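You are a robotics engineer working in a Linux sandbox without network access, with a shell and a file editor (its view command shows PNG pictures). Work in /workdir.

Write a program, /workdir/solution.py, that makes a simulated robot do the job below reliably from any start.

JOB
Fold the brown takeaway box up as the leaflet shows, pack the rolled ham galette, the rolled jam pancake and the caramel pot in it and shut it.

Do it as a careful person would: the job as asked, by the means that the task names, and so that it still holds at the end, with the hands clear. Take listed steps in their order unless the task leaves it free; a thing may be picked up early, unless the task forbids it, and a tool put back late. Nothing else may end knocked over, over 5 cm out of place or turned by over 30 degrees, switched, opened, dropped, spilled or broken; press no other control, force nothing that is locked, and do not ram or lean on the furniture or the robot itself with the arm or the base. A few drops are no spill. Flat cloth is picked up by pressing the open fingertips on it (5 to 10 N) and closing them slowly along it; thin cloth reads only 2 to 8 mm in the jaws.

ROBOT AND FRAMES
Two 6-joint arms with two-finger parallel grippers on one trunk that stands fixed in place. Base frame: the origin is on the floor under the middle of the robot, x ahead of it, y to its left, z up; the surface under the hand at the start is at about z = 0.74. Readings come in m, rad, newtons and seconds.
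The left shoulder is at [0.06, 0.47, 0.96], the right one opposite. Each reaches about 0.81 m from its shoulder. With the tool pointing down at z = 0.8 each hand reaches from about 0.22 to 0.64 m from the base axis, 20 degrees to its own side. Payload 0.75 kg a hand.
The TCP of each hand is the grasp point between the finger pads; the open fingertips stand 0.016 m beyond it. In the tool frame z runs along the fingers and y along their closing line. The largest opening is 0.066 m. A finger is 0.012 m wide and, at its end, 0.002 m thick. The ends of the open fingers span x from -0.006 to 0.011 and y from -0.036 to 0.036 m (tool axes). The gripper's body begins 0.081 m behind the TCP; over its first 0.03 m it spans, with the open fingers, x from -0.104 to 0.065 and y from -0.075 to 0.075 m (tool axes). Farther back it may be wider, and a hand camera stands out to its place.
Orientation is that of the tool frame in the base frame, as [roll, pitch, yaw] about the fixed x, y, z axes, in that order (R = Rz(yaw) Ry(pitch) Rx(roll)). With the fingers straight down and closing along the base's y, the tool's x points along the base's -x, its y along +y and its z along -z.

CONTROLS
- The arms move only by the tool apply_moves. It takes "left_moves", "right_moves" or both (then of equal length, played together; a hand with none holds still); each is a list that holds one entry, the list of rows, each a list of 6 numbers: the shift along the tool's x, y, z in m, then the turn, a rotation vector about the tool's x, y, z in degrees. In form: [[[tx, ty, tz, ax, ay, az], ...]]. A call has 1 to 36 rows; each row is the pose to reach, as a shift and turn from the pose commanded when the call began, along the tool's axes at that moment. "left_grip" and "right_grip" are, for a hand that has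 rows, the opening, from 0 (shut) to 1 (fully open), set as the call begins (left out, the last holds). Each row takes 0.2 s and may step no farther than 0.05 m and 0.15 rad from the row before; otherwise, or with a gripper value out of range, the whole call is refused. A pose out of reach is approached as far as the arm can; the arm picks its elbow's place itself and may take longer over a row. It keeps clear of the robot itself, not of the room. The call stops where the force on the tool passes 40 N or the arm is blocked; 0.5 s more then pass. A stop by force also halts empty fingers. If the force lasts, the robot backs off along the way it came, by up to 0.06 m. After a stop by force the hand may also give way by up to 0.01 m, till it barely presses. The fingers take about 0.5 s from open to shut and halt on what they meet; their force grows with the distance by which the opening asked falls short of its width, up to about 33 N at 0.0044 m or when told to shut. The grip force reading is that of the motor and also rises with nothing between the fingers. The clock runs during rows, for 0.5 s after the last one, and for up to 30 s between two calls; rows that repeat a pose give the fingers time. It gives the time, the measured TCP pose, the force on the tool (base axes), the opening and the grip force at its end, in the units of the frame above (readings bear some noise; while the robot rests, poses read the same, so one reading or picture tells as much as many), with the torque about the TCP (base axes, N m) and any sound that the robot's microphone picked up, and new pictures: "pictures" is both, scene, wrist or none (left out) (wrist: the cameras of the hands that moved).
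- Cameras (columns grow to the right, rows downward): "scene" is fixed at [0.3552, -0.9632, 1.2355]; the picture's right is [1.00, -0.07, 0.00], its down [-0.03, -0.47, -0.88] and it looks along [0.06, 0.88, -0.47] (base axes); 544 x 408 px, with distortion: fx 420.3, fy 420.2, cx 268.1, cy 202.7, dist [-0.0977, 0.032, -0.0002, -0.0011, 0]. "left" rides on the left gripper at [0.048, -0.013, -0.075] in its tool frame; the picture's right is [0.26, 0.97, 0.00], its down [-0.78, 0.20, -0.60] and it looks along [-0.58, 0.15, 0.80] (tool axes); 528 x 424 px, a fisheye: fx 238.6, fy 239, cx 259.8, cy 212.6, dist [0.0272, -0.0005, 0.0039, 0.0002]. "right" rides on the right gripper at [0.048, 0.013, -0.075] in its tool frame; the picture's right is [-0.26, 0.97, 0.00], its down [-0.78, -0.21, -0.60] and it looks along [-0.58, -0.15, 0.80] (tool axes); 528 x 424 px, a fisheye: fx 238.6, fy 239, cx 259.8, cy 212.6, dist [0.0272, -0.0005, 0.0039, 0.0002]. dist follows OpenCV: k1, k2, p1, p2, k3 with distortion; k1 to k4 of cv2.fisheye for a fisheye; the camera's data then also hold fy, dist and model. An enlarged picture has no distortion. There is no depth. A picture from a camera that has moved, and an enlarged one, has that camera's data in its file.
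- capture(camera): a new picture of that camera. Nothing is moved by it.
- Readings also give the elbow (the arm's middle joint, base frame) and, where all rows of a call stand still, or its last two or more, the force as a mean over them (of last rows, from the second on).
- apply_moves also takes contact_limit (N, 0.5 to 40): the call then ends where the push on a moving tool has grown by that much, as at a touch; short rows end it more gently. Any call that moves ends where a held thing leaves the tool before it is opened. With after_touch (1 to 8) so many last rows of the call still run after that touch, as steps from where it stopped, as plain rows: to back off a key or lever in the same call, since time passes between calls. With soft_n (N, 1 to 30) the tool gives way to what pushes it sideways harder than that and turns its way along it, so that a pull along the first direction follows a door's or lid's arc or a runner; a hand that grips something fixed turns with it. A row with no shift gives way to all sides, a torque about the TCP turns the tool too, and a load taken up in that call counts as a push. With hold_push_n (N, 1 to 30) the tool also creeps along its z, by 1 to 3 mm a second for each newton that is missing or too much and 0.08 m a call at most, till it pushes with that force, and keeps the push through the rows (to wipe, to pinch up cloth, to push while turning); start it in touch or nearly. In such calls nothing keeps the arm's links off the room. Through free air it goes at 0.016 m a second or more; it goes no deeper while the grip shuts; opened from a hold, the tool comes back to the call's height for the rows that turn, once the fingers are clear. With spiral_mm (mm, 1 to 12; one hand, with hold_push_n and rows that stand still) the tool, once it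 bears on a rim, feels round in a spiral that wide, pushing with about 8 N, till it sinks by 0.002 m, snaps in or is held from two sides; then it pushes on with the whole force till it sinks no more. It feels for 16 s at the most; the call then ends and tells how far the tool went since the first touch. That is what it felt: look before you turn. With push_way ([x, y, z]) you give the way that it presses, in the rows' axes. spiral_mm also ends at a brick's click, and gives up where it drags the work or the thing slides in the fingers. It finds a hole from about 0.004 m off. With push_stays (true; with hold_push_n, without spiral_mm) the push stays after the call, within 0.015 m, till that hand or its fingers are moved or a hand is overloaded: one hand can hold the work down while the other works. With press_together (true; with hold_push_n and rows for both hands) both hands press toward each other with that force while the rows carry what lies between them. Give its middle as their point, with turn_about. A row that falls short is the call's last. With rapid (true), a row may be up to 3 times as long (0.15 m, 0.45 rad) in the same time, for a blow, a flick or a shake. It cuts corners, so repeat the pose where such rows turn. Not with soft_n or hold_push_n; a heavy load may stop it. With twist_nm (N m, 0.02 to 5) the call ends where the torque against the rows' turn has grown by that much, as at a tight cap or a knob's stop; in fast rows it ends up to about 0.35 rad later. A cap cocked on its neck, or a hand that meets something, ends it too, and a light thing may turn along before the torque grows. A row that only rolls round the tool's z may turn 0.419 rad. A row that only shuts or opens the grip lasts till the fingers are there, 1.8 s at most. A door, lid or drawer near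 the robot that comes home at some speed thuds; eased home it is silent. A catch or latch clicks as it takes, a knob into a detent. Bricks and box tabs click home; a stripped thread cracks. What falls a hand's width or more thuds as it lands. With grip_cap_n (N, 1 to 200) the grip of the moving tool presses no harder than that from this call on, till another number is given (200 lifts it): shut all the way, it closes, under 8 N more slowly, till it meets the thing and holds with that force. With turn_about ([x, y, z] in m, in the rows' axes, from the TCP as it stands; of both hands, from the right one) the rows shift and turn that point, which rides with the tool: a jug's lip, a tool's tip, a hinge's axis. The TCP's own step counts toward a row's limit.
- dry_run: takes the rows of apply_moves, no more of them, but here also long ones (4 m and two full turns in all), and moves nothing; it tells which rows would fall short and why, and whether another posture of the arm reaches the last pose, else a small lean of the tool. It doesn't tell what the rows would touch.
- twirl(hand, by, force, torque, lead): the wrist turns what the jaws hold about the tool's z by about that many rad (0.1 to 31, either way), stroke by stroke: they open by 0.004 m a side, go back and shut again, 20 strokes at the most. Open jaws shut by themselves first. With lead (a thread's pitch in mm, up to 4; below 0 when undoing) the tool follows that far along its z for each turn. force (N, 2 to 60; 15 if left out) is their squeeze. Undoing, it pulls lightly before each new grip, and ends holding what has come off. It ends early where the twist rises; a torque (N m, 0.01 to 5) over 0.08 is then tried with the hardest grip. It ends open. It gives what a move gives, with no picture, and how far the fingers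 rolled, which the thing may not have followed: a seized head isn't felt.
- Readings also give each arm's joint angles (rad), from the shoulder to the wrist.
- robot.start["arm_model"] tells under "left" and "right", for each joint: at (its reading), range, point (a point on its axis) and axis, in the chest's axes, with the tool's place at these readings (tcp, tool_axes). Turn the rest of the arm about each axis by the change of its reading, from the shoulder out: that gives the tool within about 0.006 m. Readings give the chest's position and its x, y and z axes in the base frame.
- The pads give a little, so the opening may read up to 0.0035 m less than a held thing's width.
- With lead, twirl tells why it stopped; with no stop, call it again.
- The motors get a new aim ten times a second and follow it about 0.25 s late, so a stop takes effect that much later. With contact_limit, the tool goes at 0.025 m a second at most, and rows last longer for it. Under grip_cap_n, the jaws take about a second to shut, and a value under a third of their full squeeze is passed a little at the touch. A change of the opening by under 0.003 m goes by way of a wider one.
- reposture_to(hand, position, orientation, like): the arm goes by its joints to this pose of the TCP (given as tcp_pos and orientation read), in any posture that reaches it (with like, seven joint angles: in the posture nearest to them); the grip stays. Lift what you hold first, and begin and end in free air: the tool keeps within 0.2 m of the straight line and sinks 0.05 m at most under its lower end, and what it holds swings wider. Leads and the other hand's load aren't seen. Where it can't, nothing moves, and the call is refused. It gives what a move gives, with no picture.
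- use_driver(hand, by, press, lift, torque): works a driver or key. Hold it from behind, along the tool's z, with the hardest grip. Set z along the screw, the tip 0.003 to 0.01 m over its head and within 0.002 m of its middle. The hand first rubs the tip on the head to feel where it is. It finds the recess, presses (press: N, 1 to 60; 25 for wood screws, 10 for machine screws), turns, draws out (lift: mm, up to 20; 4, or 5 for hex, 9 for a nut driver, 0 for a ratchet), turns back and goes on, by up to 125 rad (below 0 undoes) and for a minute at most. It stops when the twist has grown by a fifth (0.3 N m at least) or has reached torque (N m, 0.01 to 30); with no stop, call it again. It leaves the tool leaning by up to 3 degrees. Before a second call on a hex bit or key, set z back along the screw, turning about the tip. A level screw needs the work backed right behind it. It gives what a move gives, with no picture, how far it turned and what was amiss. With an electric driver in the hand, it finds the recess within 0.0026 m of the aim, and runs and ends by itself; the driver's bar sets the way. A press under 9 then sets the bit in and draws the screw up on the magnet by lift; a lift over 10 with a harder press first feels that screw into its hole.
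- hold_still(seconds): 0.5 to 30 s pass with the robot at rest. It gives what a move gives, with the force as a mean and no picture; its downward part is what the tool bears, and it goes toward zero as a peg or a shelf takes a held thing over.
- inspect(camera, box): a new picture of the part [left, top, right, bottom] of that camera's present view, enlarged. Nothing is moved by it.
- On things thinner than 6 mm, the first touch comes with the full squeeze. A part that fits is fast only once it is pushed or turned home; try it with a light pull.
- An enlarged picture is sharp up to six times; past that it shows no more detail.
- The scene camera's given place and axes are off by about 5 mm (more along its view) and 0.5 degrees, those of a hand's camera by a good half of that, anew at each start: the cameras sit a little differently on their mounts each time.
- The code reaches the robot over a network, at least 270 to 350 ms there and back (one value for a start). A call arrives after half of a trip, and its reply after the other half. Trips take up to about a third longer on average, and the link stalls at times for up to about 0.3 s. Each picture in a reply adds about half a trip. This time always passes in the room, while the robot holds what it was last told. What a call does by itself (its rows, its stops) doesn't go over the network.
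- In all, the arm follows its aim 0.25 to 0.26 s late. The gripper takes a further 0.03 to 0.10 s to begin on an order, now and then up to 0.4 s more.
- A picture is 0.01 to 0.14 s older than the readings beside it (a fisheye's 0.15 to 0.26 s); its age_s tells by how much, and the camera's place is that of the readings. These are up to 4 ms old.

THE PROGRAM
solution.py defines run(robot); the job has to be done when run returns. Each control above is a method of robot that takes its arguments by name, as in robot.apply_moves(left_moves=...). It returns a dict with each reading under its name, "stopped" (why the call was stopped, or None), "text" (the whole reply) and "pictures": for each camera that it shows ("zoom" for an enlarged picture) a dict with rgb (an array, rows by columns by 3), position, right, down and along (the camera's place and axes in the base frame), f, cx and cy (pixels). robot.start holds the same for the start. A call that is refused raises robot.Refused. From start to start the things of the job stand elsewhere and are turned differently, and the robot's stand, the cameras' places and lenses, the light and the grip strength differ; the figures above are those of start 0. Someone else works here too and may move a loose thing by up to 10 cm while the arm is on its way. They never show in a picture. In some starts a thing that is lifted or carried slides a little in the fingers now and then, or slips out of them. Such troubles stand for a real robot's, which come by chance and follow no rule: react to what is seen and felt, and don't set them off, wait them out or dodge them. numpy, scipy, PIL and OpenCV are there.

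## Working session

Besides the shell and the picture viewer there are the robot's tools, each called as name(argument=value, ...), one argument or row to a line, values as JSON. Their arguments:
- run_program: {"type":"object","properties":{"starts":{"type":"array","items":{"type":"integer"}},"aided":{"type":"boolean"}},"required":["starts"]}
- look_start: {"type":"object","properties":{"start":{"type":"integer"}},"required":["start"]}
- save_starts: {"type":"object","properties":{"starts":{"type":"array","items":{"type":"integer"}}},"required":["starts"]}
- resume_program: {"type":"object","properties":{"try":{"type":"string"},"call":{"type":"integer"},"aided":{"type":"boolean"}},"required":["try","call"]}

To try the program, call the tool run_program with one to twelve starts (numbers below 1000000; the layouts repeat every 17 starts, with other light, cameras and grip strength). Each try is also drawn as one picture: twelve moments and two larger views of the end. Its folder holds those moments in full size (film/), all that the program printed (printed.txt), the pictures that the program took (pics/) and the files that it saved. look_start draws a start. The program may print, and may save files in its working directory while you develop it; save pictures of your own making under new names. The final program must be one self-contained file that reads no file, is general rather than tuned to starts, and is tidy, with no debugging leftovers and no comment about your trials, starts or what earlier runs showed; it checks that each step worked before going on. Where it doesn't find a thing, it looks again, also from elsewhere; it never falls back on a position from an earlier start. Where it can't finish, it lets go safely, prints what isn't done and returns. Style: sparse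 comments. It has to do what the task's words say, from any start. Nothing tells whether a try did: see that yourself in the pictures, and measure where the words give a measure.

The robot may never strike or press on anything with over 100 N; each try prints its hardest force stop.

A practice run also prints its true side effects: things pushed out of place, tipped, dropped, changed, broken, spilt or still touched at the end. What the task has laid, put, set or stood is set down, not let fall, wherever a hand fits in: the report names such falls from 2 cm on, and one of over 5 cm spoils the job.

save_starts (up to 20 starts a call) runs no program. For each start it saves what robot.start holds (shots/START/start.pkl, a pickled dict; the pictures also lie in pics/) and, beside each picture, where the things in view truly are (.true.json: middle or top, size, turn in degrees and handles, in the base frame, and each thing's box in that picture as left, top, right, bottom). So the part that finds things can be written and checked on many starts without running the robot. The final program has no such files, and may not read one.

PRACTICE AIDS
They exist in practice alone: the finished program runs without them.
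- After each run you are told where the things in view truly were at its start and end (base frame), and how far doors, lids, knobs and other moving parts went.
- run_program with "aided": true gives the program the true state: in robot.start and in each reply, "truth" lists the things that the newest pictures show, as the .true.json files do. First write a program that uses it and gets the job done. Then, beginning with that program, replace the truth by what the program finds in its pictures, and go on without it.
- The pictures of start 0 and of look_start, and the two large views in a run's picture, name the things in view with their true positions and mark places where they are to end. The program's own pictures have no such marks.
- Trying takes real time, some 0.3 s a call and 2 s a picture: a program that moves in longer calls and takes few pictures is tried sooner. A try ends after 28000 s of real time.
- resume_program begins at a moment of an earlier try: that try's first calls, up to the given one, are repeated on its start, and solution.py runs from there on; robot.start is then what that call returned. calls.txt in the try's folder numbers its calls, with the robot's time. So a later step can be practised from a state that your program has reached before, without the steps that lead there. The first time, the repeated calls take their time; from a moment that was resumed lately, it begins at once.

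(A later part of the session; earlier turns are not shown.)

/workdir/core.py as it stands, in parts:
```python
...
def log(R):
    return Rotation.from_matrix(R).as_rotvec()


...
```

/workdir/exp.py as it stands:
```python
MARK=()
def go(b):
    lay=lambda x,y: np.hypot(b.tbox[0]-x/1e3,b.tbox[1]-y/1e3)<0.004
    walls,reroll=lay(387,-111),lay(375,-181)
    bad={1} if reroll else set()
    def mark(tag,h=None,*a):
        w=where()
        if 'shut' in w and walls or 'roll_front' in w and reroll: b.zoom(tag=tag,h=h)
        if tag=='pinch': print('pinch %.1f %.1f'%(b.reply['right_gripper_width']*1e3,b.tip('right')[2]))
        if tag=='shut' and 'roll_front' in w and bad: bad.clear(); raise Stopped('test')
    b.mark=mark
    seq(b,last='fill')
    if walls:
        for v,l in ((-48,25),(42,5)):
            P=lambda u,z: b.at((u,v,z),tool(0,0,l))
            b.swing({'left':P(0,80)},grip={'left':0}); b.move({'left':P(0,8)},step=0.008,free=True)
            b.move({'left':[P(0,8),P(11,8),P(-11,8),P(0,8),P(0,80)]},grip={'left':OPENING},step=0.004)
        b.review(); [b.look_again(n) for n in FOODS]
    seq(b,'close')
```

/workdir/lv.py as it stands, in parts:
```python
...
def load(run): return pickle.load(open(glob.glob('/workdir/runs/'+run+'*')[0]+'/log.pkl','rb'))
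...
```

run_program(
  starts=[19,24,27,30,31,32,45,35,39,33],
  aided=true,
)

```text
start 19: the program ran to its end; ended at 958 s after 423 calls; force stops 0; side effects: none; picture: runs/074_start19/film.png
truly, at the start (base frame, m): brown takeaway box middle [0.387, -0.111, 0.741], turned 173.0 degrees; rolled ham galette middle [0.627, 0.096, 0.752], turned -46.0 degrees; brown takeaway box inside top [0.386, -0.112, 0.743], turned 173.0 degrees; rolled jam pancake middle [0.46, 0.161, 0.752], turned 18.0 degrees; caramel pot middle [0.311, 0.138, 0.749], turned 36.0 degrees; brown takeaway box right side middle [0.267, -0.095, 0.741], turned to -0.0 degrees (shut 90.0, open 0.0); brown takeaway box inner wall middle [0.408, 0.058, 0.741], turned to -0.0 degrees (shut 90.0, open 0.0); brown takeaway box right back ear middle [0.253, -0.205, 0.741], turned to 0.0 degrees (shut 90.0, open 0.0); brown takeaway box wall top middle [0.404, 0.029, 0.741], turned to -0.0 degrees (shut 90.0, open 0.0); brown takeaway box back wall middle [0.373, -0.221, 0.741], turned to -0.0 degrees (shut 90.0, open 0.0); brown takeaway box right front ear middle [0.281, 0.014, 0.741], turned to -0.0 degrees (shut 90.0, open 0.0); brown takeaway box front wall middle [0.401, -0.001, 0.741], turned to -0.0 degrees (shut 90.0, open 0.0); brown takeaway box left side middle [0.506, -0.126, 0.741], turned to 0.0 degrees (shut 90.0, open 0.0); brown takeaway box left back ear middle [0.492, -0.235, 0.741], turned to 0.0 degrees (shut 90.0, open 0.0); brown takeaway box right lid wing middle [0.25, -0.315, 0.741], turned to 0.0 degrees (shut 90.0, open 0.0); brown takeaway box lid middle [0.359, -0.325, 0.741], turned to 0.0 degrees (shut 90.0, open 0.0)
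truly, at the end (base frame, m): brown takeaway box middle [0.373, -0.031, 0.741], turned 179.0 degrees; brown takeaway box wall top middle [0.375, 0.05, 0.794], turned to 91.5 degrees (shut 90.0, open 0.0); brown takeaway box front wall middle [0.375, 0.053, 0.768], turned to 89.5 degrees (shut 90.0, open 0.0); brown takeaway box inner wall middle [0.375, 0.046, 0.768], turned to 88.9 degrees (shut 90.0, open 0.0); brown takeaway box lid middle [0.373, -0.037, 0.792], turned to 92.6 degrees (shut 90.0, open 0.0); brown takeaway box right lid wing middle [0.283, -0.032, 0.771], turned to 88.1 degrees (shut 90.0, open 0.0); brown takeaway box right side middle [0.279, -0.029, 0.768], turned to 89.5 degrees (shut 90.0, open 0.0); brown takeaway box left lid wing middle [0.463, -0.036, 0.771], turned to 88.1 degrees (shut 90.0, open 0.0); brown takeaway box left side middle [0.468, -0.034, 0.768], turned to 89.5 degrees (shut 90.0, open 0.0); brown takeaway box back wall middle [0.371, -0.116, 0.768], turned to 89.5 degrees (shut 90.0, open 0.0); brown takeaway box right back ear middle [0.307, -0.111, 0.768], turned to 89.6 degrees (shut 90.0, open 0.0); box leaflet middle [0.716, -0.375, 0.873], turned -95.0 degrees; star burner middle [0.4, 0.555, 0.751], turned -78.0 degrees
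truly, parts that move: brown takeaway box right side turns from 90 (shut) to 0 (open) degrees: -0 at the start, -0 to 135.4 on the way, 89.5 at the end; brown takeaway box inner wall turns from 90 (shut) to 0 (open) degrees: -0 at the start, -0 to 109.4 on the way, 88.9 at the end; brown takeaway box right back ear turns from 90 (shut) to 0 (open) degrees: 0 at the start, -1.6 to 171.3 on the way, 89.6 at the end; brown takeaway box wall top turns from 90 (shut) to 0 (open) degrees: -0 at the start, -0 to 97.3 on the way, 91.5 at the end; brown takeaway box back wall turns from 90 (shut) to 0 (open) degrees: -0 at the start, -0.7 to 90.5 on the way, 89.5 at the end; brown takeaway box right front ear turns from 90 (shut) to 0 (open) degrees: -0 at the start, -1.6 to 164.6 on the way, 89.6 at the end; brown takeaway box front wall turns from 90 (shut) to 0 (open) degrees: -0 at the start, -0 to 90.6 on the way, 89.5 at the end; brown takeaway box left side turns from 90 (shut) to 0 (open) degrees: 0 at the start, 0 to 136.5 on the way, 89.5 at the end

start 24: the program ran to its end; ended at 1023 s after 472 calls; force stops 0; side effects: none; picture: runs/074_start24/film.png
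truly, at the start (base frame, m): brown takeaway box middle [0.375, -0.181, 0.741], turned 164.0 degrees; rolled ham galette middle [0.536, 0.095, 0.752], turned -24.0 degrees; brown takeaway box inside top [0.375, -0.182, 0.743], turned 164.0 degrees; rolled jam pancake middle [0.369, 0.114, 0.752], turned 86.0 degrees; caramel pot middle [0.341, 0.234, 0.749], turned 78.0 degrees; brown takeaway box right side middle [0.26, -0.146, 0.741], turned to 0.0 degrees (shut 90.0, open 0.0); brown takeaway box inner wall middle [0.423, -0.017, 0.741], turned to -0.0 degrees (shut 90.0, open 0.0); brown takeaway box right front ear middle [0.291, -0.041, 0.741], turned to -0.0 degrees (shut 90.0, open 0.0); brown takeaway box front wall middle [0.407, -0.074, 0.741], turned to -0.0 degrees (shut 90.0, open 0.0); brown takeaway box wall top middle [0.415, -0.046, 0.741], turned to -0.0 degrees (shut 90.0, open 0.0); brown takeaway box back wall middle [0.344, -0.287, 0.741], turned to -0.0 degrees (shut 90.0, open 0.0); brown takeaway box right back ear middle [0.228, -0.252, 0.741], turned to 0.0 degrees (shut 90.0, open 0.0); brown takeaway box left side middle [0.491, -0.215, 0.741], turned to 0.0 degrees (shut 90.0, open 0.0); brown takeaway box left front ear middle [0.522, -0.109, 0.741], turned to -0.0 degrees (shut 90.0, open 0.0); brown takeaway box left back ear middle [0.46, -0.32, 0.741], turned to 0.0 degrees (shut 90.0, open 0.0); brown takeaway box lid middle [0.314, -0.388, 0.741], turned to 0.0 degrees (shut 90.0, open 0.0)
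truly, at the end (base frame, m): brown takeaway box middle [0.383, -0.032, 0.741], turned -179.0 degrees; rolled ham galette middle [0.432, -0.046, 0.755], turned -88.0 degrees; brown takeaway box inside top [0.383, -0.033, 0.743], turned -179.0 degrees; rolled jam pancake middle [0.332, -0.048, 0.755], turned 91.0 degrees; caramel pot middle [0.382, -0.09, 0.752], turned 79.0 degrees; brown takeaway box wall top middle [0.381, 0.049, 0.795], turned to 83.2 degrees (shut 90.0, open 0.0); brown takeaway box front wall middle [0.381, 0.053, 0.768], turned to 89.5 degrees (shut 90.0, open 0.0); brown takeaway box inner wall middle [0.382, 0.046, 0.769], turned to 96.1 degrees (shut 90.0, open 0.0); brown takeaway box left front ear middle [0.446, 0.051, 0.768], turned to 89.6 degrees (shut 90.0, open 0.0); brown takeaway box right front ear middle [0.317, 0.048, 0.768], turned to 89.6 degrees (shut 90.0, open 0.0); brown takeaway box lid middle [0.383, -0.039, 0.792], turned to 94.2 degrees (shut 90.0, open 0.0); brown takeaway box left lid wing middle [0.471, -0.034, 0.771], turned to 94.2 degrees (shut 90.0, open 0.0); brown takeaway box left side middle [0.477, -0.029, 0.768], turned to 89.7 degrees (shut 90.0, open 0.0); brown takeaway box right lid wing middle [0.296, -0.038, 0.771], turned to 94.3 degrees (shut 90.0, open 0.0); brown takeaway box right side middle [0.289, -0.034, 0.768], turned to 89.7 degrees (shut 90.0, open 0.0); brown takeaway box back wall middle [0.385, -0.117, 0.768], turned to 87.7 degrees (shut 90.0, open 0.0)
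truly, parts that move: brown takeaway box right side turns from 90 (shut) to 0 (open) degrees: 0 at the start, 0 to 133.2 on the way, 89.7 at the end; brown takeaway box inner wall turns from 90 (shut) to 0 (open) degrees: -0 at the start, -0 to 109.2 on the way, 96.1 at the end; brown takeaway box right front ear turns from 90 (shut) to 0 (open) degrees: -0 at the start, -0 to 164.6 on the way, 89.6 at the end; brown takeaway box front wall turns from 90 (shut) to 0 (open) degrees: -0 at the start, -0 to 90.6 on the way, 89.5 at the end; brown takeaway box wall top turns from 90 (shut) to 0 (open) degrees: -0 at the start, -0 to 96.5 on the way, 83.2 at the end; brown takeaway box back wall turns from 90 (shut) to 0 (open) degrees: -0 at the start, -0.8 to 90.5 on the way, 87.7 at the end; brown takeaway box right back ear turns from 90 (shut) to 0 (open) degrees: 0 at the start, -1.4 to 172 on the way, 89.6 at the end; brown takeaway box left side turns from 90 (shut) to 0 (open) degrees: 0 at the start, 0 to 137.3 on the way, 89.7 at the end

start 27: the program ran to its end; ended at 905 s after 406 calls; force stops 0; side effects: none; picture: runs/074_start27/film.png
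truly, at the start (base frame, m): brown takeaway box middle [0.398, -0.172, 0.741], turned -157.0 degrees; rolled ham galette middle [0.543, 0.2, 0.752], turned 7.0 degrees; brown takeaway box inside top [0.398, -0.174, 0.743], turned -157.0 degrees; rolled jam pancake middle [0.383, 0.099, 0.752], turned 67.0 degrees; caramel pot middle [0.288, 0.239, 0.749], turned -166.0 degrees; brown takeaway box right side middle [0.286, -0.219, 0.741], turned to 0.0 degrees (shut 90.0, open 0.0); brown takeaway box back wall middle [0.44, -0.275, 0.741], turned to -0.0 degrees (shut 90.0, open 0.0); brown takeaway box front wall middle [0.355, -0.07, 0.741], turned to -0.0 degrees (shut 90.0, open 0.0); brown takeaway box right back ear middle [0.329, -0.32, 0.741], turned to 0.0 degrees (shut 90.0, open 0.0); brown takeaway box right front ear middle [0.244, -0.117, 0.741], turned to -0.0 degrees (shut 90.0, open 0.0); brown takeaway box wall top middle [0.344, -0.042, 0.741], turned to -0.0 degrees (shut 90.0, open 0.0); brown takeaway box left side middle [0.509, -0.126, 0.741], turned to 0.0 degrees (shut 90.0, open 0.0); brown takeaway box inner wall middle [0.333, -0.015, 0.741], turned to -0.0 degrees (shut 90.0, open 0.0); brown takeaway box left back ear middle [0.551, -0.228, 0.741], turned to 0.0 degrees (shut 90.0, open 0.0); brown takeaway box left front ear middle [0.467, -0.025, 0.741], turned to -0.0 degrees (shut 90.0, open 0.0); brown takeaway box lid middle [0.481, -0.372, 0.741], turned to 0.0 degrees (shut 90.0, open 0.0)
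truly, at the end (base frame, m): brown takeaway box wall top middle [0.369, 0.051, 0.795], turned to 87.1 degrees (shut 90.0, open 0.0); brown takeaway box front wall middle [0.369, 0.055, 0.768], turned to 89.5 degrees (shut 90.0, open 0.0); brown takeaway box inner wall middle [0.369, 0.048, 0.769], turned to 92.1 degrees (shut 90.0, open 0.0); brown takeaway box lid middle [0.371, -0.035, 0.791], turned to 92.5 degrees (shut 90.0, open 0.0); brown takeaway box right side middle [0.277, -0.032, 0.768], turned to 89.5 degrees (shut 90.0, open 0.0); brown takeaway box left side middle [0.465, -0.027, 0.768], turned to 89.5 degrees (shut 90.0, open 0.0); brown takeaway box back wall middle [0.374, -0.114, 0.768], turned to 89.9 degrees (shut 90.0, open 0.0); box leaflet middle [0.711, -0.214, 0.873], turned -86.0 degrees; star burner middle [0.35, 0.555, 0.751], turned -78.0 degrees; copper sleeve middle [0.545, 0.515, 0.75], turned -90.0 degrees
truly, parts that move: brown takeaway box right side turns from 90 (shut) to 0 (open) degrees: 0 at the start, 0 to 134.3 on the way, 89.5 at the end; brown takeaway box back wall turns from 90 (shut) to 0 (open) degrees: -0 at the start, -1.3 to 90.5 on the way, 89.9 at the end; brown takeaway box front wall turns from 90 (shut) to 0 (open) degrees: -0 at the start, -0 to 90.6 on the way, 89.5 at the end; brown takeaway box right back ear turns from 90 (shut) to 0 (open) degrees: 0 at the start, -1.5 to 172 on the way, 89.6 at the end; brown takeaway box right front ear turns from 90 (shut) to 0 (open) degrees: -0 at the start, -0.5 to 159.2 on the way, 89.6 at the end; brown takeaway box wall top turns from 90 (shut) to 0 (open) degrees: -0 at the start, -0 to 97.1 on the way, 87.1 at the end; brown takeaway box left side turns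 from 90 (shut) to 0 (open) degrees: 0 at the start, 0 to 136.7 on the way, 89.5 at the end; brown takeaway box inner wall turns from 90 (shut) to 0 (open) degrees: -0 at the start, -0 to 109.7 on the way, 92.1 at the end

start 30: the program ran to its end; ended at 907 s after 401 calls; force stops 0; side effects: none; picture: runs/074_start30/film.png
truly, at the start (base frame, m): brown takeaway box middle [0.373, -0.208, 0.741], turned 153.0 degrees; rolled ham galette middle [0.498, 0.215, 0.752], turned -104.0 degrees; brown takeaway box inside top [0.372, -0.21, 0.743], turned 153.0 degrees; rolled jam pancake middle [0.41, 0.116, 0.752], turned 101.0 degrees; caramel pot middle [0.257, 0.077, 0.749], turned 108.0 degrees; brown takeaway box right side middle [0.265, -0.154, 0.741], turned to 0.0 degrees (shut 90.0, open 0.0); brown takeaway box right front ear middle [0.315, -0.056, 0.741], turned to -0.0 degrees (shut 90.0, open 0.0); brown takeaway box front wall middle [0.423, -0.109, 0.741], turned to -0.0 degrees (shut 90.0, open 0.0); brown takeaway box wall top middle [0.436, -0.083, 0.741], turned to -0.0 degrees (shut 90.0, open 0.0); brown takeaway box right back ear middle [0.216, -0.252, 0.741], turned to 0.0 degrees (shut 90.0, open 0.0); brown takeaway box inner wall middle [0.45, -0.056, 0.741], turned to -0.0 degrees (shut 90.0, open 0.0); brown takeaway box back wall middle [0.323, -0.307, 0.741], turned to -0.0 degrees (shut 90.0, open 0.0); brown takeaway box left side middle [0.481, -0.263, 0.741], turned to 0.0 degrees (shut 90.0, open 0.0); brown takeaway box left front ear middle [0.53, -0.164, 0.741], turned to -0.0 degrees (shut 90.0, open 0.0); brown takeaway box left back ear middle [0.431, -0.361, 0.741], turned to 0.0 degrees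 (shut 90.0, open 0.0); brown takeaway box right lid wing middle [0.176, -0.354, 0.741], turned to 0.0 degrees (shut 90.0, open 0.0)
truly, at the end (base frame, m): brown takeaway box wall top middle [0.376, 0.045, 0.794], turned to 91.7 degrees (shut 90.0, open 0.0); brown takeaway box front wall middle [0.376, 0.048, 0.768], turned to 89.5 degrees (shut 90.0, open 0.0); brown takeaway box inner wall middle [0.376, 0.042, 0.768], turned to 88.8 degrees (shut 90.0, open 0.0); brown takeaway box lid middle [0.373, -0.042, 0.792], turned to 93.2 degrees (shut 90.0, open 0.0); brown takeaway box right side middle [0.279, -0.033, 0.768], turned to 89.5 degrees (shut 90.0, open 0.0); brown takeaway box left side middle [0.467, -0.039, 0.768], turned to 89.5 degrees (shut 90.0, open 0.0); brown takeaway box back wall middle [0.371, -0.121, 0.768], turned to 88.8 degrees (shut 90.0, open 0.0); box leaflet middle [0.709, -0.145, 0.873], turned -86.0 degrees
truly, parts that move: brown takeaway box right side turns from 90 (shut) to 0 (open) degrees: 0 at the start, 0 to 131.6 on the way, 89.5 at the end; brown takeaway box right front ear turns from 90 (shut) to 0 (open) degrees: -0 at the start, -0 to 163.4 on the way, 89.6 at the end; brown takeaway box front wall turns from 90 (shut) to 0 (open) degrees: -0 at the start, -0.1 to 90.6 on the way, 89.5 at the end; brown takeaway box wall top turns from 90 (shut) to 0 (open) degrees: -0 at the start, -0 to 97.5 on the way, 91.7 at the end; brown takeaway box right back ear turns from 90 (shut) to 0 (open) degrees: 0 at the start, -1.3 to 172 on the way, 89.5 at the end; brown takeaway box inner wall turns from 90 (shut) to 0 (open) degrees: -0 at the start, -0 to 109.2 on the way, 88.8 at the end; brown takeaway box back wall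 turns from 90 (shut) to 0 (open) degrees: -0 at the start, -0.5 to 90.5 on the way, 88.8 at the end; brown takeaway box left side turns from 90 (shut) to 0 (open) degrees: 0 at the start, -0.2 to 136.8 on the way, 89.5 at the end

start 31: the program ran to its end; ended at 904 s after 400 calls; force stops 0; side effects: none; picture: runs/074_start31/film.png
truly, at the start (base frame, m): brown takeaway box middle [0.296, -0.055, 0.741], turned 151.0 degrees; rolled ham galette middle [0.538, 0.074, 0.752], turned 13.0 degrees; brown takeaway box inside top [0.295, -0.056, 0.743], turned 151.0 degrees; rolled jam pancake middle [0.407, 0.245, 0.752], turned 66.0 degrees; caramel pot middle [0.242, 0.202, 0.749], turned 41.0 degrees; brown takeaway box inner wall middle [0.378, 0.095, 0.741], turned to -0.0 degrees (shut 90.0, open 0.0); brown takeaway box wall top middle [0.363, 0.069, 0.741], turned to -0.0 degrees (shut 90.0, open 0.0); brown takeaway box back wall middle [0.243, -0.152, 0.741], turned to -0.0 degrees (shut 90.0, open 0.0); brown takeaway box front wall middle [0.349, 0.043, 0.741], turned to -0.0 degrees (shut 90.0, open 0.0); brown takeaway box right side middle [0.19, 0.003, 0.741], turned to 0.0 degrees (shut 90.0, open 0.0); brown takeaway box left side middle [0.402, -0.112, 0.741], turned to -0.0 degrees (shut 90.0, open 0.0); brown takeaway box right front ear middle [0.243, 0.1, 0.741], turned to -0.0 degrees (shut 90.0, open 0.0); brown takeaway box left back ear middle [0.349, -0.209, 0.741], turned to 0.0 degrees (shut 90.0, open 0.0); brown takeaway box left front ear middle [0.455, -0.015, 0.741], turned to -0.0 degrees (shut 90.0, open 0.0); brown takeaway box lid middle [0.193, -0.244, 0.741], turned to 0.0 degrees (shut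 90.0, open 0.0); brown takeaway box left lid wing middle [0.288, -0.3, 0.741], turned to 0.0 degrees (shut 90.0, open 0.0)
truly, at the end (base frame, m): brown takeaway box wall top middle [0.375, 0.044, 0.795], turned to 90.0 degrees (shut 90.0, open 0.0); brown takeaway box front wall middle [0.375, 0.048, 0.768], turned to 89.5 degrees (shut 90.0, open 0.0); brown takeaway box inner wall middle [0.375, 0.041, 0.768], turned to 89.8 degrees (shut 90.0, open 0.0); brown takeaway box lid middle [0.375, -0.042, 0.792], turned to 92.6 degrees (shut 90.0, open 0.0); brown takeaway box right side middle [0.281, -0.036, 0.768], turned to 89.5 degrees (shut 90.0, open 0.0); brown takeaway box left side middle [0.469, -0.037, 0.768], turned to 89.5 degrees (shut 90.0, open 0.0); brown takeaway box back wall middle [0.375, -0.121, 0.768], turned to 89.3 degrees (shut 90.0, open 0.0); box leaflet middle [0.673, -0.232, 0.873], turned -96.0 degrees
truly, parts that move: brown takeaway box inner wall turns from 90 (shut) to 0 (open) degrees: -0 at the start, -0 to 109.4 on the way, 89.8 at the end; brown takeaway box wall top turns from 90 (shut) to 0 (open) degrees: -0 at the start, -0 to 96.6 on the way, 90 at the end; brown takeaway box back wall turns from 90 (shut) to 0 (open) degrees: -0 at the start, -0.4 to 90.5 on the way, 89.3 at the end; brown takeaway box front wall turns from 90 (shut) to 0 (open) degrees: -0 at the start, -0 to 90.7 on the way, 89.5 at the end; brown takeaway box right side turns from 90 (shut) to 0 (open) degrees: 0 at the start, 0 to 133.9 on the way, 89.5 at the end; brown takeaway box left side turns from 90 (shut) to 0 (open) degrees: -0 at the start, -0 to 136.8 on the way, 89.5 at the end; brown takeaway box right front ear turns from 90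 (shut) to 0 (open) degrees: -0 at the start, -0.1 to 164.2 on the way, 89.6 at the end; brown takeaway box left back ear turns from 90 (shut) to 0 (open) degrees: 0 at the start, -3.6 to 172 on the way, 89.6 at the end

start 32: the program ran to its end; ended at 890 s after 401 calls; force stops 0; side effects: none; picture: runs/074_start32/film.png
truly, at the start (base frame, m): brown takeaway box middle [0.35, -0.109, 0.741], turned 148.0 degrees; rolled ham galette middle [0.511, 0.106, 0.752], turned 90.0 degrees; brown takeaway box inside top [0.349, -0.11, 0.743], turned 148.0 degrees; rolled jam pancake middle [0.282, 0.174, 0.752], turned 41.0 degrees; caramel pot middle [0.327, 0.317, 0.749], turned 96.0 degrees; brown takeaway box front wall middle [0.408, -0.015, 0.741], turned to -0.0 degrees (shut 90.0, open 0.0); brown takeaway box wall top middle [0.424, 0.011, 0.741], turned to -0.0 degrees (shut 90.0, open 0.0); brown takeaway box right front ear middle [0.305, 0.048, 0.741], turned to -0.0 degrees (shut 90.0, open 0.0); brown takeaway box right side middle [0.247, -0.045, 0.741], turned to 0.0 degrees (shut 90.0, open 0.0); brown takeaway box inner wall middle [0.439, 0.036, 0.741], turned to -0.0 degrees (shut 90.0, open 0.0); brown takeaway box left front ear middle [0.51, -0.079, 0.741], turned to -0.0 degrees (shut 90.0, open 0.0); brown takeaway box left side middle [0.453, -0.172, 0.741], turned to 0.0 degrees (shut 90.0, open 0.0); brown takeaway box back wall middle [0.292, -0.203, 0.741], turned to -0.0 degrees (shut 90.0, open 0.0); brown takeaway box right back ear middle [0.19, -0.139, 0.741], turned to 0.0 degrees (shut 90.0, open 0.0); brown takeaway box left back ear middle [0.395, -0.266, 0.741], turned to 0.0 degrees (shut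 90.0, open 0.0); brown takeaway box lid middle [0.236, -0.293, 0.741], turned to 0.0 degrees (shut 90.0, open 0.0)
truly, at the end (base frame, m): brown takeaway box wall top middle [0.373, 0.045, 0.794], turned to 91.4 degrees (shut 90.0, open 0.0); brown takeaway box front wall middle [0.373, 0.048, 0.768], turned to 89.5 degrees (shut 90.0, open 0.0); brown takeaway box inner wall middle [0.373, 0.042, 0.768], turned to 89.1 degrees (shut 90.0, open 0.0); brown takeaway box lid middle [0.372, -0.042, 0.791], turned to 93.2 degrees (shut 90.0, open 0.0); brown takeaway box right lid wing middle [0.283, -0.038, 0.771], turned to 92.7 degrees (shut 90.0, open 0.0); brown takeaway box right side middle [0.278, -0.035, 0.768], turned to 89.5 degrees (shut 90.0, open 0.0); brown takeaway box left side middle [0.466, -0.037, 0.768], turned to 89.6 degrees (shut 90.0, open 0.0); brown takeaway box back wall middle [0.371, -0.121, 0.768], turned to 89.1 degrees (shut 90.0, open 0.0); box leaflet middle [0.682, -0.211, 0.873], turned -92.0 degrees
truly, parts that move: brown takeaway box front wall turns from 90 (shut) to 0 (open) degrees: -0 at the start, -0 to 90.6 on the way, 89.5 at the end; brown takeaway box wall top turns from 90 (shut) to 0 (open) degrees: -0 at the start, -0 to 96.6 on the way, 91.4 at the end; brown takeaway box right front ear turns from 90 (shut) to 0 (open) degrees: -0 at the start, -0 to 162 on the way, 89.6 at the end; brown takeaway box right side turns from 90 (shut) to 0 (open) degrees: 0 at the start, 0 to 130.5 on the way, 89.5 at the end; brown takeaway box inner wall turns from 90 (shut) to 0 (open) degrees: -0 at the start, -0 to 110 on the way, 89.1 at the end; brown takeaway box left front ear turns from 90 (shut) to 0 (open) degrees: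 -0 at the start, -3.9 to 133.7 on the way, 89.6 at the end; brown takeaway box left side turns from 90 (shut) to 0 (open) degrees: 0 at the start, -0.1 to 137 on the way, 89.6 at the end; brown takeaway box back wall turns from 90 (shut) to 0 (open) degrees: -0 at the start, -1.2 to 90.5 on the way, 89.1 at the end

start 45: the program ran to its end; ended at 911 s after 416 calls; force stops 0; side effects: none; picture: runs/074_start45/film.png
truly, at the start (base frame, m): brown takeaway box middle [0.433, -0.241, 0.741], turned -167.0 degrees; rolled ham galette middle [0.552, 0.102, 0.752], turned 109.0 degrees; brown takeaway box inside top [0.433, -0.242, 0.743], turned -167.0 degrees; rolled jam pancake middle [0.366, 0.132, 0.752], turned -30.0 degrees; caramel pot middle [0.419, 0.031, 0.749], turned -15.0 degrees; brown takeaway box right side middle [0.315, -0.268, 0.741], turned to 0.0 degrees (shut 90.0, open 0.0); brown takeaway box back wall middle [0.457, -0.349, 0.741], turned to -0.0 degrees (shut 90.0, open 0.0); brown takeaway box right back ear middle [0.34, -0.375, 0.741], turned to 0.0 degrees (shut 90.0, open 0.0); brown takeaway box front wall middle [0.408, -0.133, 0.741], turned to -0.0 degrees (shut 90.0, open 0.0); brown takeaway box right front ear middle [0.291, -0.16, 0.741], turned to -0.0 degrees (shut 90.0, open 0.0); brown takeaway box wall top middle [0.401, -0.104, 0.741], turned to -0.0 degrees (shut 90.0, open 0.0); brown takeaway box left side middle [0.55, -0.214, 0.741], turned to 0.0 degrees (shut 90.0, open 0.0); brown takeaway box inner wall middle [0.395, -0.075, 0.741], turned to -0.0 degrees (shut 90.0, open 0.0); brown takeaway box left back ear middle [0.575, -0.321, 0.741], turned to 0.0 degrees (shut 90.0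, open 0.0); brown takeaway box left front ear middle [0.526, -0.107, 0.741], turned to -0.0 degrees (shut 90.0, open 0.0); brown takeaway box lid middle [0.481, -0.452, 0.741], turned to 0.0 degrees (shut 90.0, open 0.0)
truly, at the end (base frame, m): brown takeaway box wall top middle [0.371, 0.054, 0.795], turned to 80.9 degrees (shut 90.0, open 0.0); brown takeaway box front wall middle [0.371, 0.057, 0.768], turned to 89.6 degrees (shut 90.0, open 0.0); brown takeaway box inner wall middle [0.371, 0.051, 0.769], turned to 98.7 degrees (shut 90.0, open 0.0); brown takeaway box lid middle [0.371, -0.032, 0.791], turned to 92.7 degrees (shut 90.0, open 0.0); brown takeaway box right side middle [0.277, -0.028, 0.768], turned to 89.5 degrees (shut 90.0, open 0.0); brown takeaway box left side middle [0.466, -0.026, 0.768], turned to 89.5 degrees (shut 90.0, open 0.0); brown takeaway box back wall middle [0.372, -0.111, 0.768], turned to 89.7 degrees (shut 90.0, open 0.0); star burner middle [0.4, 0.505, 0.751], turned -78.0 degrees; copper sleeve middle [0.595, 0.465, 0.75], turned -90.0 degrees; box leaflet middle [0.785, -0.213, 0.873], turned -101.0 degrees
truly, parts that move: brown takeaway box right side turns from 90 (shut) to 0 (open) degrees: 0 at the start, 0 to 134.2 on the way, 89.5 at the end; brown takeaway box back wall turns from 90 (shut) to 0 (open) degrees: -0 at the start, -0.3 to 90.6 on the way, 89.7 at the end; brown takeaway box right back ear turns from 90 (shut) to 0 (open) degrees: 0 at the start, -2.1 to 172 on the way, 89.6 at the end; brown takeaway box front wall turns from 90 (shut) to 0 (open) degrees: -0 at the start, -0 to 90.6 on the way, 89.6 at the end; brown takeaway box right front ear turns from 90 (shut) to 0 (open) degrees: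 -0 at the start, -0.2 to 164.2 on the way, 89.6 at the end; brown takeaway box wall top turns from 90 (shut) to 0 (open) degrees: -0 at the start, -0 to 97.5 on the way, 80.9 at the end; brown takeaway box left side turns from 90 (shut) to 0 (open) degrees: 0 at the start, 0 to 137.7 on the way, 89.5 at the end; brown takeaway box inner wall turns from 90 (shut) to 0 (open) degrees: -0 at the start, -0 to 109 on the way, 98.7 at the end

start 35: the program ran to its end; ended at 902 s after 401 calls; force stops 0; side effects: none; picture: runs/074_start35/film.png
truly, at the start (base frame, m): brown takeaway box middle [0.379, -0.057, 0.741], turned -148.0 degrees; rolled ham galette middle [0.552, 0.289, 0.752], turned 124.0 degrees; brown takeaway box inside top [0.38, -0.058, 0.743], turned -148.0 degrees; rolled jam pancake middle [0.321, 0.334, 0.752], turned 142.0 degrees; caramel pot middle [0.342, 0.217, 0.749], turned -123.0 degrees; brown takeaway box front wall middle [0.32, 0.037, 0.741], turned to -0.0 degrees (shut 90.0, open 0.0); brown takeaway box wall top middle [0.304, 0.062, 0.741], turned to -0.0 degrees (shut 90.0, open 0.0); brown takeaway box right front ear middle [0.218, -0.028, 0.741], turned to -0.0 degrees (shut 90.0, open 0.0); brown takeaway box inner wall middle [0.288, 0.087, 0.741], turned to -0.0 degrees (shut 90.0, open 0.0); brown takeaway box right side middle [0.277, -0.121, 0.741], turned to 0.0 degrees (shut 90.0, open 0.0); brown takeaway box left front ear middle [0.422, 0.101, 0.741], turned to -0.0 degrees (shut 90.0, open 0.0); brown takeaway box left side middle [0.481, 0.008, 0.741], turned to 0.0 degrees (shut 90.0, open 0.0); brown takeaway box back wall middle [0.438, -0.15, 0.741], turned to -0.0 degrees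 (shut 90.0, open 0.0); brown takeaway box right back ear middle [0.336, -0.214, 0.741], turned to 0.0 degrees (shut 90.0, open 0.0); brown takeaway box left back ear middle [0.54, -0.085, 0.741], turned to 0.0 degrees (shut 90.0, open 0.0); brown takeaway box lid middle [0.495, -0.239, 0.741], turned to 0.0 degrees (shut 90.0, open 0.0)
truly, at the end (base frame, m): brown takeaway box wall top middle [0.371, 0.048, 0.795], turned to 83.3 degrees (shut 90.0, open 0.0); brown takeaway box front wall middle [0.371, 0.052, 0.768], turned to 89.6 degrees (shut 90.0, open 0.0); brown takeaway box inner wall middle [0.371, 0.045, 0.769], turned to 97.1 degrees (shut 90.0, open 0.0); brown takeaway box lid middle [0.372, -0.037, 0.792], turned to 91.8 degrees (shut 90.0, open 0.0); brown takeaway box right side middle [0.278, -0.034, 0.768], turned to 89.4 degrees (shut 90.0, open 0.0); brown takeaway box left side middle [0.466, -0.031, 0.768], turned to 89.4 degrees (shut 90.0, open 0.0); brown takeaway box back wall middle [0.373, -0.117, 0.768], turned to 90.0 degrees (shut 90.0, open 0.0); box leaflet middle [0.741, -0.185, 0.873], turned -84.0 degrees
truly, parts that move: brown takeaway box front wall turns from 90 (shut) to 0 (open) degrees: -0 at the start, -0 to 90.7 on the way, 89.6 at the end; brown takeaway box wall top turns from 90 (shut) to 0 (open) degrees: -0 at the start, -0 to 96.2 on the way, 83.3 at the end; brown takeaway box right front ear turns from 90 (shut) to 0 (open) degrees: -0 at the start, -0 to 164.2 on the way, 89.6 at the end; brown takeaway box inner wall turns from 90 (shut) to 0 (open) degrees: -0 at the start, -0 to 109.9 on the way, 97.1 at the end; brown takeaway box right side turns from 90 (shut) to 0 (open) degrees: 0 at the start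, 0 to 132.6 on the way, 89.4 at the end; brown takeaway box left front ear turns from 90 (shut) to 0 (open) degrees: -0 at the start, -3.6 to 135.1 on the way, 89.6 at the end; brown takeaway box left side turns from 90 (shut) to 0 (open) degrees: 0 at the start, 0 to 136.8 on the way, 89.4 at the end; brown takeaway box back wall turns from 90 (shut) to 0 (open) degrees: -0 at the start, -0.6 to 90.5 on the way, 90 at the end

start 39: the program ran to its end; ended at 866 s after 389 calls; force stops 0; side effects: none; picture: runs/074_start39/film.png
truly, at the start (base frame, m): brown takeaway box middle [0.444, -0.089, 0.741], turned -168.0 degrees; rolled ham galette middle [0.623, 0.237, 0.752], turned 26.0 degrees; brown takeaway box inside top [0.445, -0.091, 0.743], turned -168.0 degrees; rolled jam pancake middle [0.466, 0.3, 0.752], turned -100.0 degrees; caramel pot middle [0.355, 0.241, 0.749], turned -27.0 degrees; brown takeaway box right side middle [0.326, -0.114, 0.741], turned to 0.0 degrees (shut 90.0, open 0.0); brown takeaway box right front ear middle [0.304, -0.006, 0.741], turned to -0.0 degrees (shut 90.0, open 0.0); brown takeaway box right back ear middle [0.348, -0.221, 0.741], turned to 0.0 degrees (shut 90.0, open 0.0); brown takeaway box front wall middle [0.422, 0.019, 0.741], turned to -0.0 degrees (shut 90.0, open 0.0); brown takeaway box wall top middle [0.416, 0.048, 0.741], turned to -0.0 degrees (shut 90.0, open 0.0); brown takeaway box back wall middle [0.467, -0.198, 0.741], turned to -0.0 degrees (shut 90.0, open 0.0); brown takeaway box inner wall middle [0.41, 0.077, 0.741], turned to -0.0 degrees (shut 90.0, open 0.0); brown takeaway box left side middle [0.563, -0.065, 0.741], turned to 0.0 degrees (shut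 90.0, open 0.0); brown takeaway box left front ear middle [0.541, 0.042, 0.741], turned to -0.0 degrees (shut 90.0, open 0.0); brown takeaway box right lid wing middle [0.38, -0.327, 0.741], turned to 0.0 degrees (shut 90.0, open 0.0); brown takeaway box lid middle [0.488, -0.301, 0.741], turned to 0.0 degrees (shut 90.0, open 0.0)
truly, at the end (base frame, m): brown takeaway box wall top middle [0.373, 0.047, 0.795], turned to 88.0 degrees (shut 90.0, open 0.0); brown takeaway box front wall middle [0.373, 0.05, 0.768], turned to 89.5 degrees (shut 90.0, open 0.0); brown takeaway box inner wall middle [0.373, 0.043, 0.769], turned to 91.2 degrees (shut 90.0, open 0.0); brown takeaway box lid middle [0.374, -0.039, 0.791], turned to 92.8 degrees (shut 90.0, open 0.0); brown takeaway box right side middle [0.28, -0.035, 0.768], turned to 89.5 degrees (shut 90.0, open 0.0); brown takeaway box left side middle [0.468, -0.033, 0.768], turned to 89.5 degrees (shut 90.0, open 0.0); brown takeaway box back wall middle [0.375, -0.118, 0.768], turned to 89.6 degrees (shut 90.0, open 0.0); box leaflet middle [0.781, -0.17, 0.873], turned -106.0 degrees
truly, parts that move: brown takeaway box right side turns from 90 (shut) to 0 (open) degrees: 0 at the start, 0 to 125.7 on the way, 89.5 at the end; brown takeaway box right front ear turns from 90 (shut) to 0 (open) degrees: -0 at the start, -0 to 162.2 on the way, 89.6 at the end; brown takeaway box right back ear turns from 90 (shut) to 0 (open) degrees: 0 at the start, -1.7 to 172 on the way, 89.6 at the end; brown takeaway box front wall turns from 90 (shut) to 0 (open) degrees: -0 at the start, -0 to 90.7 on the way, 89.5 at the end; brown takeaway box wall top turns from 90 (shut) to 0 (open) degrees: -0 at the start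, -0 to 97.1 on the way, 88 at the end; brown takeaway box back wall turns from 90 (shut) to 0 (open) degrees: -0 at the start, -0.5 to 90.5 on the way, 89.6 at the end; brown takeaway box inner wall turns from 90 (shut) to 0 (open) degrees: -0 at the start, -0 to 109 on the way, 91.2 at the end; brown takeaway box left side turns from 90 (shut) to 0 (open) degrees: 0 at the start, -0.3 to 136.5 on the way, 89.5 at the end

start 33: the program ran to its end; ended at 929 s after 412 calls; force stops 0; side effects: none; picture: runs/074_start33/film.png
truly, at the start (base frame, m): brown takeaway box middle [0.474, -0.213, 0.741], turned 179.0 degrees; rolled ham galette middle [0.563, 0.045, 0.752], turned -20.0 degrees; brown takeaway box inside top [0.474, -0.214, 0.743], turned 179.0 degrees; rolled jam pancake middle [0.371, 0.192, 0.752], turned 151.0 degrees; caramel pot middle [0.316, 0.042, 0.749], turned 12.0 degrees; brown takeaway box right front ear middle [0.356, -0.1, 0.741], turned to -0.0 degrees (shut 90.0, open 0.0); brown takeaway box right side middle [0.354, -0.21, 0.741], turned to 0.0 degrees (shut 90.0, open 0.0); brown takeaway box front wall middle [0.477, -0.102, 0.741], turned to -0.0 degrees (shut 90.0, open 0.0); brown takeaway box wall top middle [0.477, -0.072, 0.741], turned to -0.0 degrees (shut 90.0, open 0.0); brown takeaway box inner wall middle [0.478, -0.043, 0.741], turned to -0.0 degrees (shut 90.0, open 0.0); brown takeaway box right back ear middle [0.352, -0.32, 0.741], turned to 0.0 degrees (shut 90.0, open 0.0); brown takeaway box back wall middle [0.472, -0.323, 0.741], turned to -0.0 degrees (shut 90.0, open 0.0); brown takeaway box left front ear middle [0.597, -0.105, 0.741], turned to -0.0 degrees (shut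 90.0, open 0.0); brown takeaway box left side middle [0.595, -0.215, 0.741], turned to 0.0 degrees (shut 90.0, open 0.0); brown takeaway box right lid wing middle [0.36, -0.43, 0.741], turned to 0.0 degrees (shut 90.0, open 0.0); brown takeaway box lid middle [0.47, -0.429, 0.741], turned to 0.0 degrees (shut 90.0, open 0.0)
truly, at the end (base frame, m): brown takeaway box wall top middle [0.37, 0.046, 0.795], turned to 88.4 degrees (shut 90.0, open 0.0); brown takeaway box front wall middle [0.37, 0.049, 0.768], turned to 89.5 degrees (shut 90.0, open 0.0); brown takeaway box inner wall middle [0.37, 0.042, 0.769], turned to 90.9 degrees (shut 90.0, open 0.0); brown takeaway box lid middle [0.372, -0.041, 0.791], turned to 92.7 degrees (shut 90.0, open 0.0); brown takeaway box right side middle [0.278, -0.038, 0.768], turned to 89.5 degrees (shut 90.0, open 0.0); brown takeaway box left side middle [0.466, -0.033, 0.768], turned to 89.5 degrees (shut 90.0, open 0.0); brown takeaway box back wall middle [0.374, -0.12, 0.768], turned to 89.7 degrees (shut 90.0, open 0.0); box leaflet middle [0.732, -0.342, 0.873], turned -95.0 degrees; star burner middle [0.4, 0.555, 0.751], turned -78.0 degrees
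truly, parts that move: brown takeaway box right front ear turns from 90 (shut) to 0 (open) degrees: -0 at the start, -0.4 to 160.6 on the way, 89.6 at the end; brown takeaway box right side turns from 90 (shut) to 0 (open) degrees: 0 at the start, 0 to 134.2 on the way, 89.5 at the end; brown takeaway box front wall turns from 90 (shut) to 0 (open) degrees: -0 at the start, -0 to 90.6 on the way, 89.5 at the end; brown takeaway box wall top turns from 90 (shut) to 0 (open) degrees: -0 at the start, -0 to 97 on the way, 88.4 at the end; brown takeaway box inner wall turns from 90 (shut) to 0 (open) degrees: -0 at the start, -0 to 109.3 on the way, 90.9 at the end; brown takeaway box right back ear turns from 90 (shut) to 0 (open) degrees: 0 at the start, -1.5 to 172 on the way, 89.6 at the end; brown takeaway box back wall turns from 90 (shut) to 0 (open) degrees: -0 at the start, -0.5 to 90.5 on the way, 89.7 at the end; brown takeaway box left front ear turns from 90 (shut) to 0 (open) degrees: -0 at the start, -1.3 to 133.1 on the way, 89.6 at the end
```

```bash
cd /workdir; mkdir -p bak/c7b && cp core.py sight.py watch.py steps.py food.py job.py dev.py exp.py bak/c7b/; for s in 19 24 27 30 31 32 45 35 39 33; do echo "== $s"; grep -h 'stop\|EXC\|heard\|False\|^pinch\|rake' runs/074_start$s/out.txt | sed 's/  */ /g' | cut -c1-110 | tr '\n' '|'; echo; grep -h '^L' runs/074_start$s/out.txt | sed 's/@.*//; s/^L[0-9]* //' | tr -d '\n'; echo; done
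```

```text
== 19
pinch 46.2 1.1|pinch 46.2 1.3| >> 197 seat_front heard: click, click|F374 galette true [435 -28 755 -89 0] uv [69. 2.] err 2 -14 0 False|F381 pancake true [296 -29 755 88 0] uv [-70. -1.] err 1 -1 2 False|#398 stop I88 T91 box [366.7 -23. -1. ] [ 0.9 80.5 49.2] [2.4, 0.4, 3.3]|
  Sp24 Sp70 Sp89  Sp70 Sn24  Sn70  Sn89 Sp65 EFp65 EFn86 F41 Sp62 I106 T74 EFn90 F90 Sp88 EFp90 I85 T94 EBp91 EBn89 L8 Wp94 Wn94 K54 B25  
== 24
pinch 46.4 0.3|pinch 46.4 0.1|D stop test| >> 254 seat_front heard: click, click|D stop a pose was out of reach|D stop stopped in row 6 (left hand): the held thing left the tool; the commanded pose is now the measured one|
Sp24 Sp71 Sp90 Sp71 Sn24 Sn68 Sn89 Sp66 EFp64 EFn85 F41 Sp62 Sn68 I43 EFn85 F51 T56 Sp72 EFp78  Sn90  I96 T83  EBp90 EBn90 Wp95 B89 Wn95 K54 B31     Sn90 B90 Sp90 L92 K87  
== 27
pinch 46.6 1.1|pinch 46.6 0.0| >> 208 seat_front heard: click, click|F376 pancake true [313 -36 755 91 0] uv [-52. -6.] err 1 -1 -1 False|
Sp23 Sp70 Sp89 Sp70 Sn24 Sn69 Sn89 Sp66 EFp65 EFn82 F42 EFn86 Sp62 F90 EFn90 T71 Sp88 I110 EFp90 T95 I84 EBp90 EBn90 I87 L11 Wp92 Wn93 T92 K52 B23 B90 T87 I92 L92 K88 
== 30
pinch 46.5 0.2|pinch 46.5 0.0| >> 206 seat_front heard: click, click|F371 pancake true [314 -38 755 89 0] uv [-51. -6.] err 3 1 13 False|
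Sp23 Sp70 Sp89 Sp71 Sn23 Sn67 Sn89 Sp65 EFp66 EFn84 F43 Sp62 EFn90 F90 T80 I101 Sp89 EFp90 T94 I85 EBp90 EBn90 L6 Wp94 Wn94 K53 B27  I88 B89 L93 K85 
== 31
F32 galette true [528 138 752 10 0] uv [112. 280.] err 4 3 2 False|pinch 46.2 -1.0|pinch 46.2 -0.9| >> 209 seat_front heard: click, click|F370 pancake true [318 -38 755 90 0] uv [-49. -5.] err 2 1 12 False|
Sp23 Sp70 Sp90 Sp70 Sn23 Sn68 Sn89 Sp65 EFp66 EFn85 F42 Sp62 I107 T73 F90 Sp88 EFn90 EFp90 I85 T94 EBp90 EBn90 B31 B37 Wp95 Wn94 K54 B31 I88 T90 B89 L93 K87 
== 32
pinch 46.2 0.8|pinch 46.5 0.8| >> 210 seat_front heard: click, click|
Sp24 Sp70 Sp89 Sp70 Sn23 Sn66 Sn89 EFp65 Sp65 EFn83 F41 Sp62 F90 T77 EFn90 I103 EFp90 Sp89 T94 I85   EBp90  EBn90  Wp94 B88 Wn93 K54 B31     T91 I89 B89 L93 K85 
== 45
pinch 46.4 1.9|pinch 46.4 0.7|D stop a pose was out of reach| >> 251 hold heard: click, click|
Sp24 Sp71 Sp90  Sp71 Sn24 Sn68 Sn89 Sp65 EFp66 EFn85 F43 Sp62 F90 EFn90 T71 Sp88 I109 EFp90 T78 I101  EBp91 EBn90 Wp95 B90 Wn94 K54 B32  B90 T81 L93 K87 
== 35
pinch 46.4 0.5|pinch 46.4 -1.0|D stop a pose was out of reach| >> 269 fold_wing heard: click, click|
Sp23 Sp70 Sp90 Sp71 Sn23 Sn67 Sn89 EFp64 Sp65 EFn86 F40 Sp62 F90 T72 EFn90 I108 EFp90 Sp88    T76 I105 EBp90  EBn89    T80 I100 B88 Wp94 T83 Wn95 K53 I97 B33     B90 L92 K87 
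== 39
pinch 46.6 -1.5|pinch 46.6 -1.9| >> 197 seat_front heard: click, click|
Sp23  Sp70 Sp88  Sp70 Sn23 Sn64 Sn89 Sp64 EFp66 EFn84 F43 EFn90 F90 T72 I108 Sp88 EFp90 T94 I85 EBp90 EBn90 B89 Wp95 Wn94 K54 I88 B32   T88 B90 I91 L93 K87 
== 33
pinch 46.4 1.3|pinch 46.4 -0.6| >> 219 seat_front heard: click, click|
Sp22 Sp70  Sp88  Sp70 Sn23 Sn68 Sn88 EFp64 Sp65  EFn83 F43 Sp61  EFn90 F90 T72 I108 EFp90 Sp88 T94 I85 EBp90  EBn90 Wp94 Wn95  K54 B33    I88 T88 I91 B90 L93 K87 
```

View /workdir/runs/074_start24/film.png

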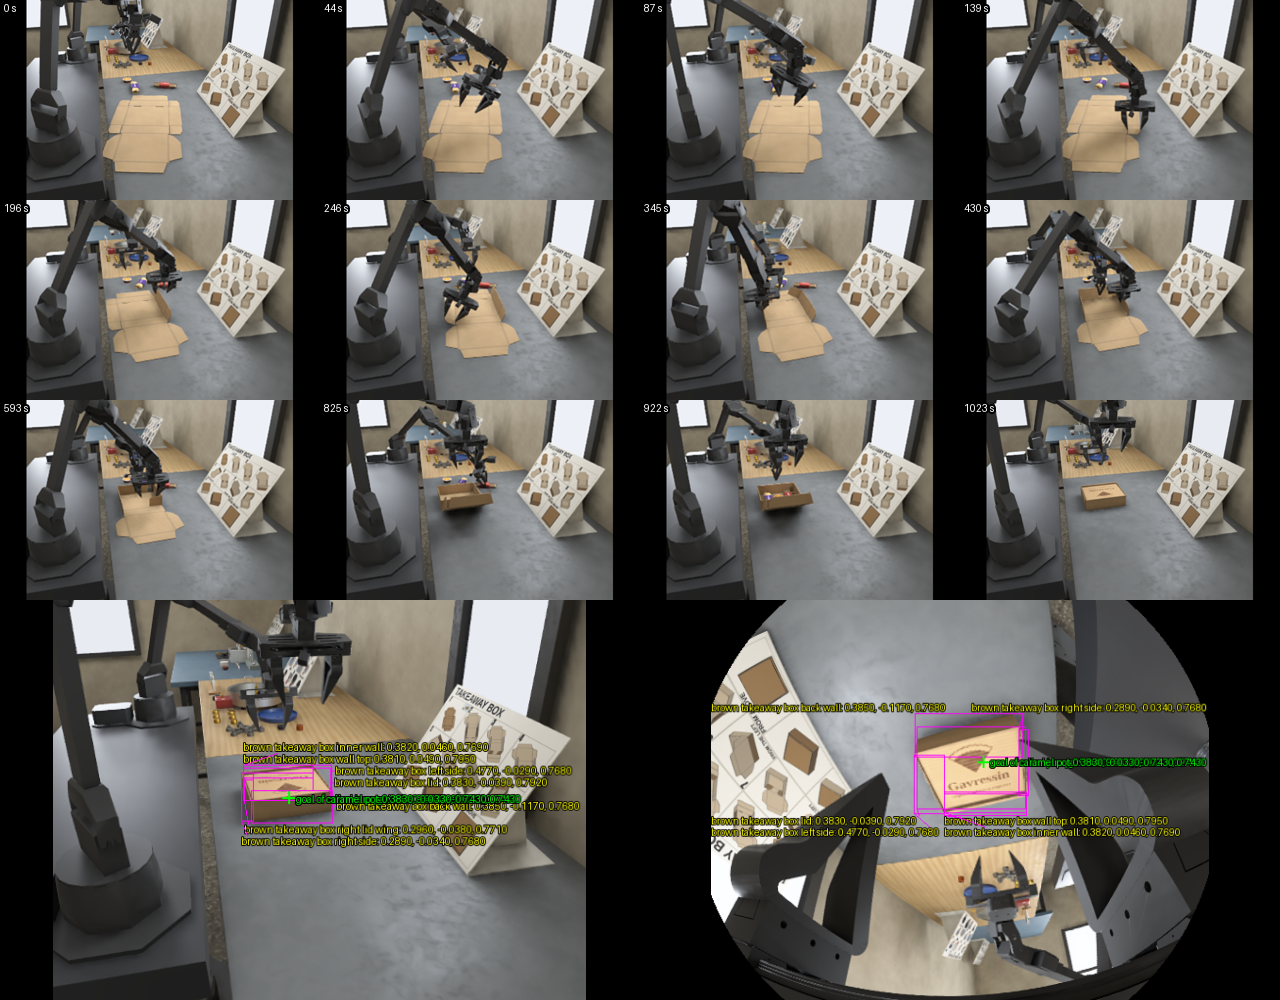

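```bash
cd /workdir && for s in 45 35 24; do grep -h -B2 -A3 'D stop [as]' runs/074_start$s/out.txt | sed 's/  */ /g' | cut -c1-170; echo; done; python3 - <<'E'
import pickle
exec(open('/workdir/off.py').read())
for s in (45,35,24):
    L=pickle.load(open(f'/workdir/runs/074_start{s}/log.pkl','rb'))
    for e in L:
        if e[1]=='apply_moves' and 'out of reach' in e[3]['text']: print(s,e[0],e[5],[l[:400] for l in e[3]['text'].split('\n') if 'out of reach' in l])
    print([ (k,v) for e in L if 'heard' in e[3] and e[1]=='apply_moves' for k,v in e[3].items() if k=='heard'])
E
```

```text
 !! 220 fold/seat_front {'arms': 8}
 >> 220 seat_front right hand out of reach, approached as far as the arm can: row 6 (row 6: the arm would meet the robo
D stop a pose was out of reach
 !! 223 repeat/withdraw {'arms': 11}
 !! 224 repeat/withdraw {'arms': 7}
 !! 225 repeat/withdraw {'arms': -15}

 >> 203 seat_front right hand out of reach, approached as far as the arm can: row 7 (row 7: the arm would meet the othe
REFUSED 204 reposture_to Refused('it found no way there; nothing moved')
D stop a pose was out of reach
 !! 205 repeat/withdraw {'arms': 4}
 !! 206 repeat/withdraw {'arms': 3}
 !! 207 repeat/withdraw {'arms': -22}

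 >> 254 seat_front right hand out of reach, approached as far as the arm can: row 6 (row 6: the arm would meet the robo
 >> 254 seat_front heard: click, click
D stop a pose was out of reach
 !! 257 repeat/withdraw {'arms': 10}
 !! 258 repeat/withdraw {'arms': 1}
 !! 259 repeat/withdraw {'arms': -15}
--
L458 @378 -29 0 e 1 4 0.4 258 0.87 {'L': (85, 94)}
 >> 459 drag held
D stop stopped in row 6 (left hand): the held thing left the tool; the commanded pose is now the measured one
=472 close

45 220 fold/seat_front ["right hand out of reach, approached as far as the arm can: row 6 (row 6: the arm would meet the robot's body; short by 0.012 m and 0.017 rad)"]
[('heard', 'click, click')]
35 203 fold/seat_front ['right hand out of reach, approached as far as the arm can: row 7 (row 7: the arm would meet the other arm; short by 0.005 m and 0.0 rad)']
[('heard', 'click, click')]
24 254 fold/seat_front ["right hand out of reach, approached as far as the arm can: row 6 (row 6: the arm would meet the robot's body; short by 0.005 m and 0.017 rad)"]
[('heard', 'click, click')]
```

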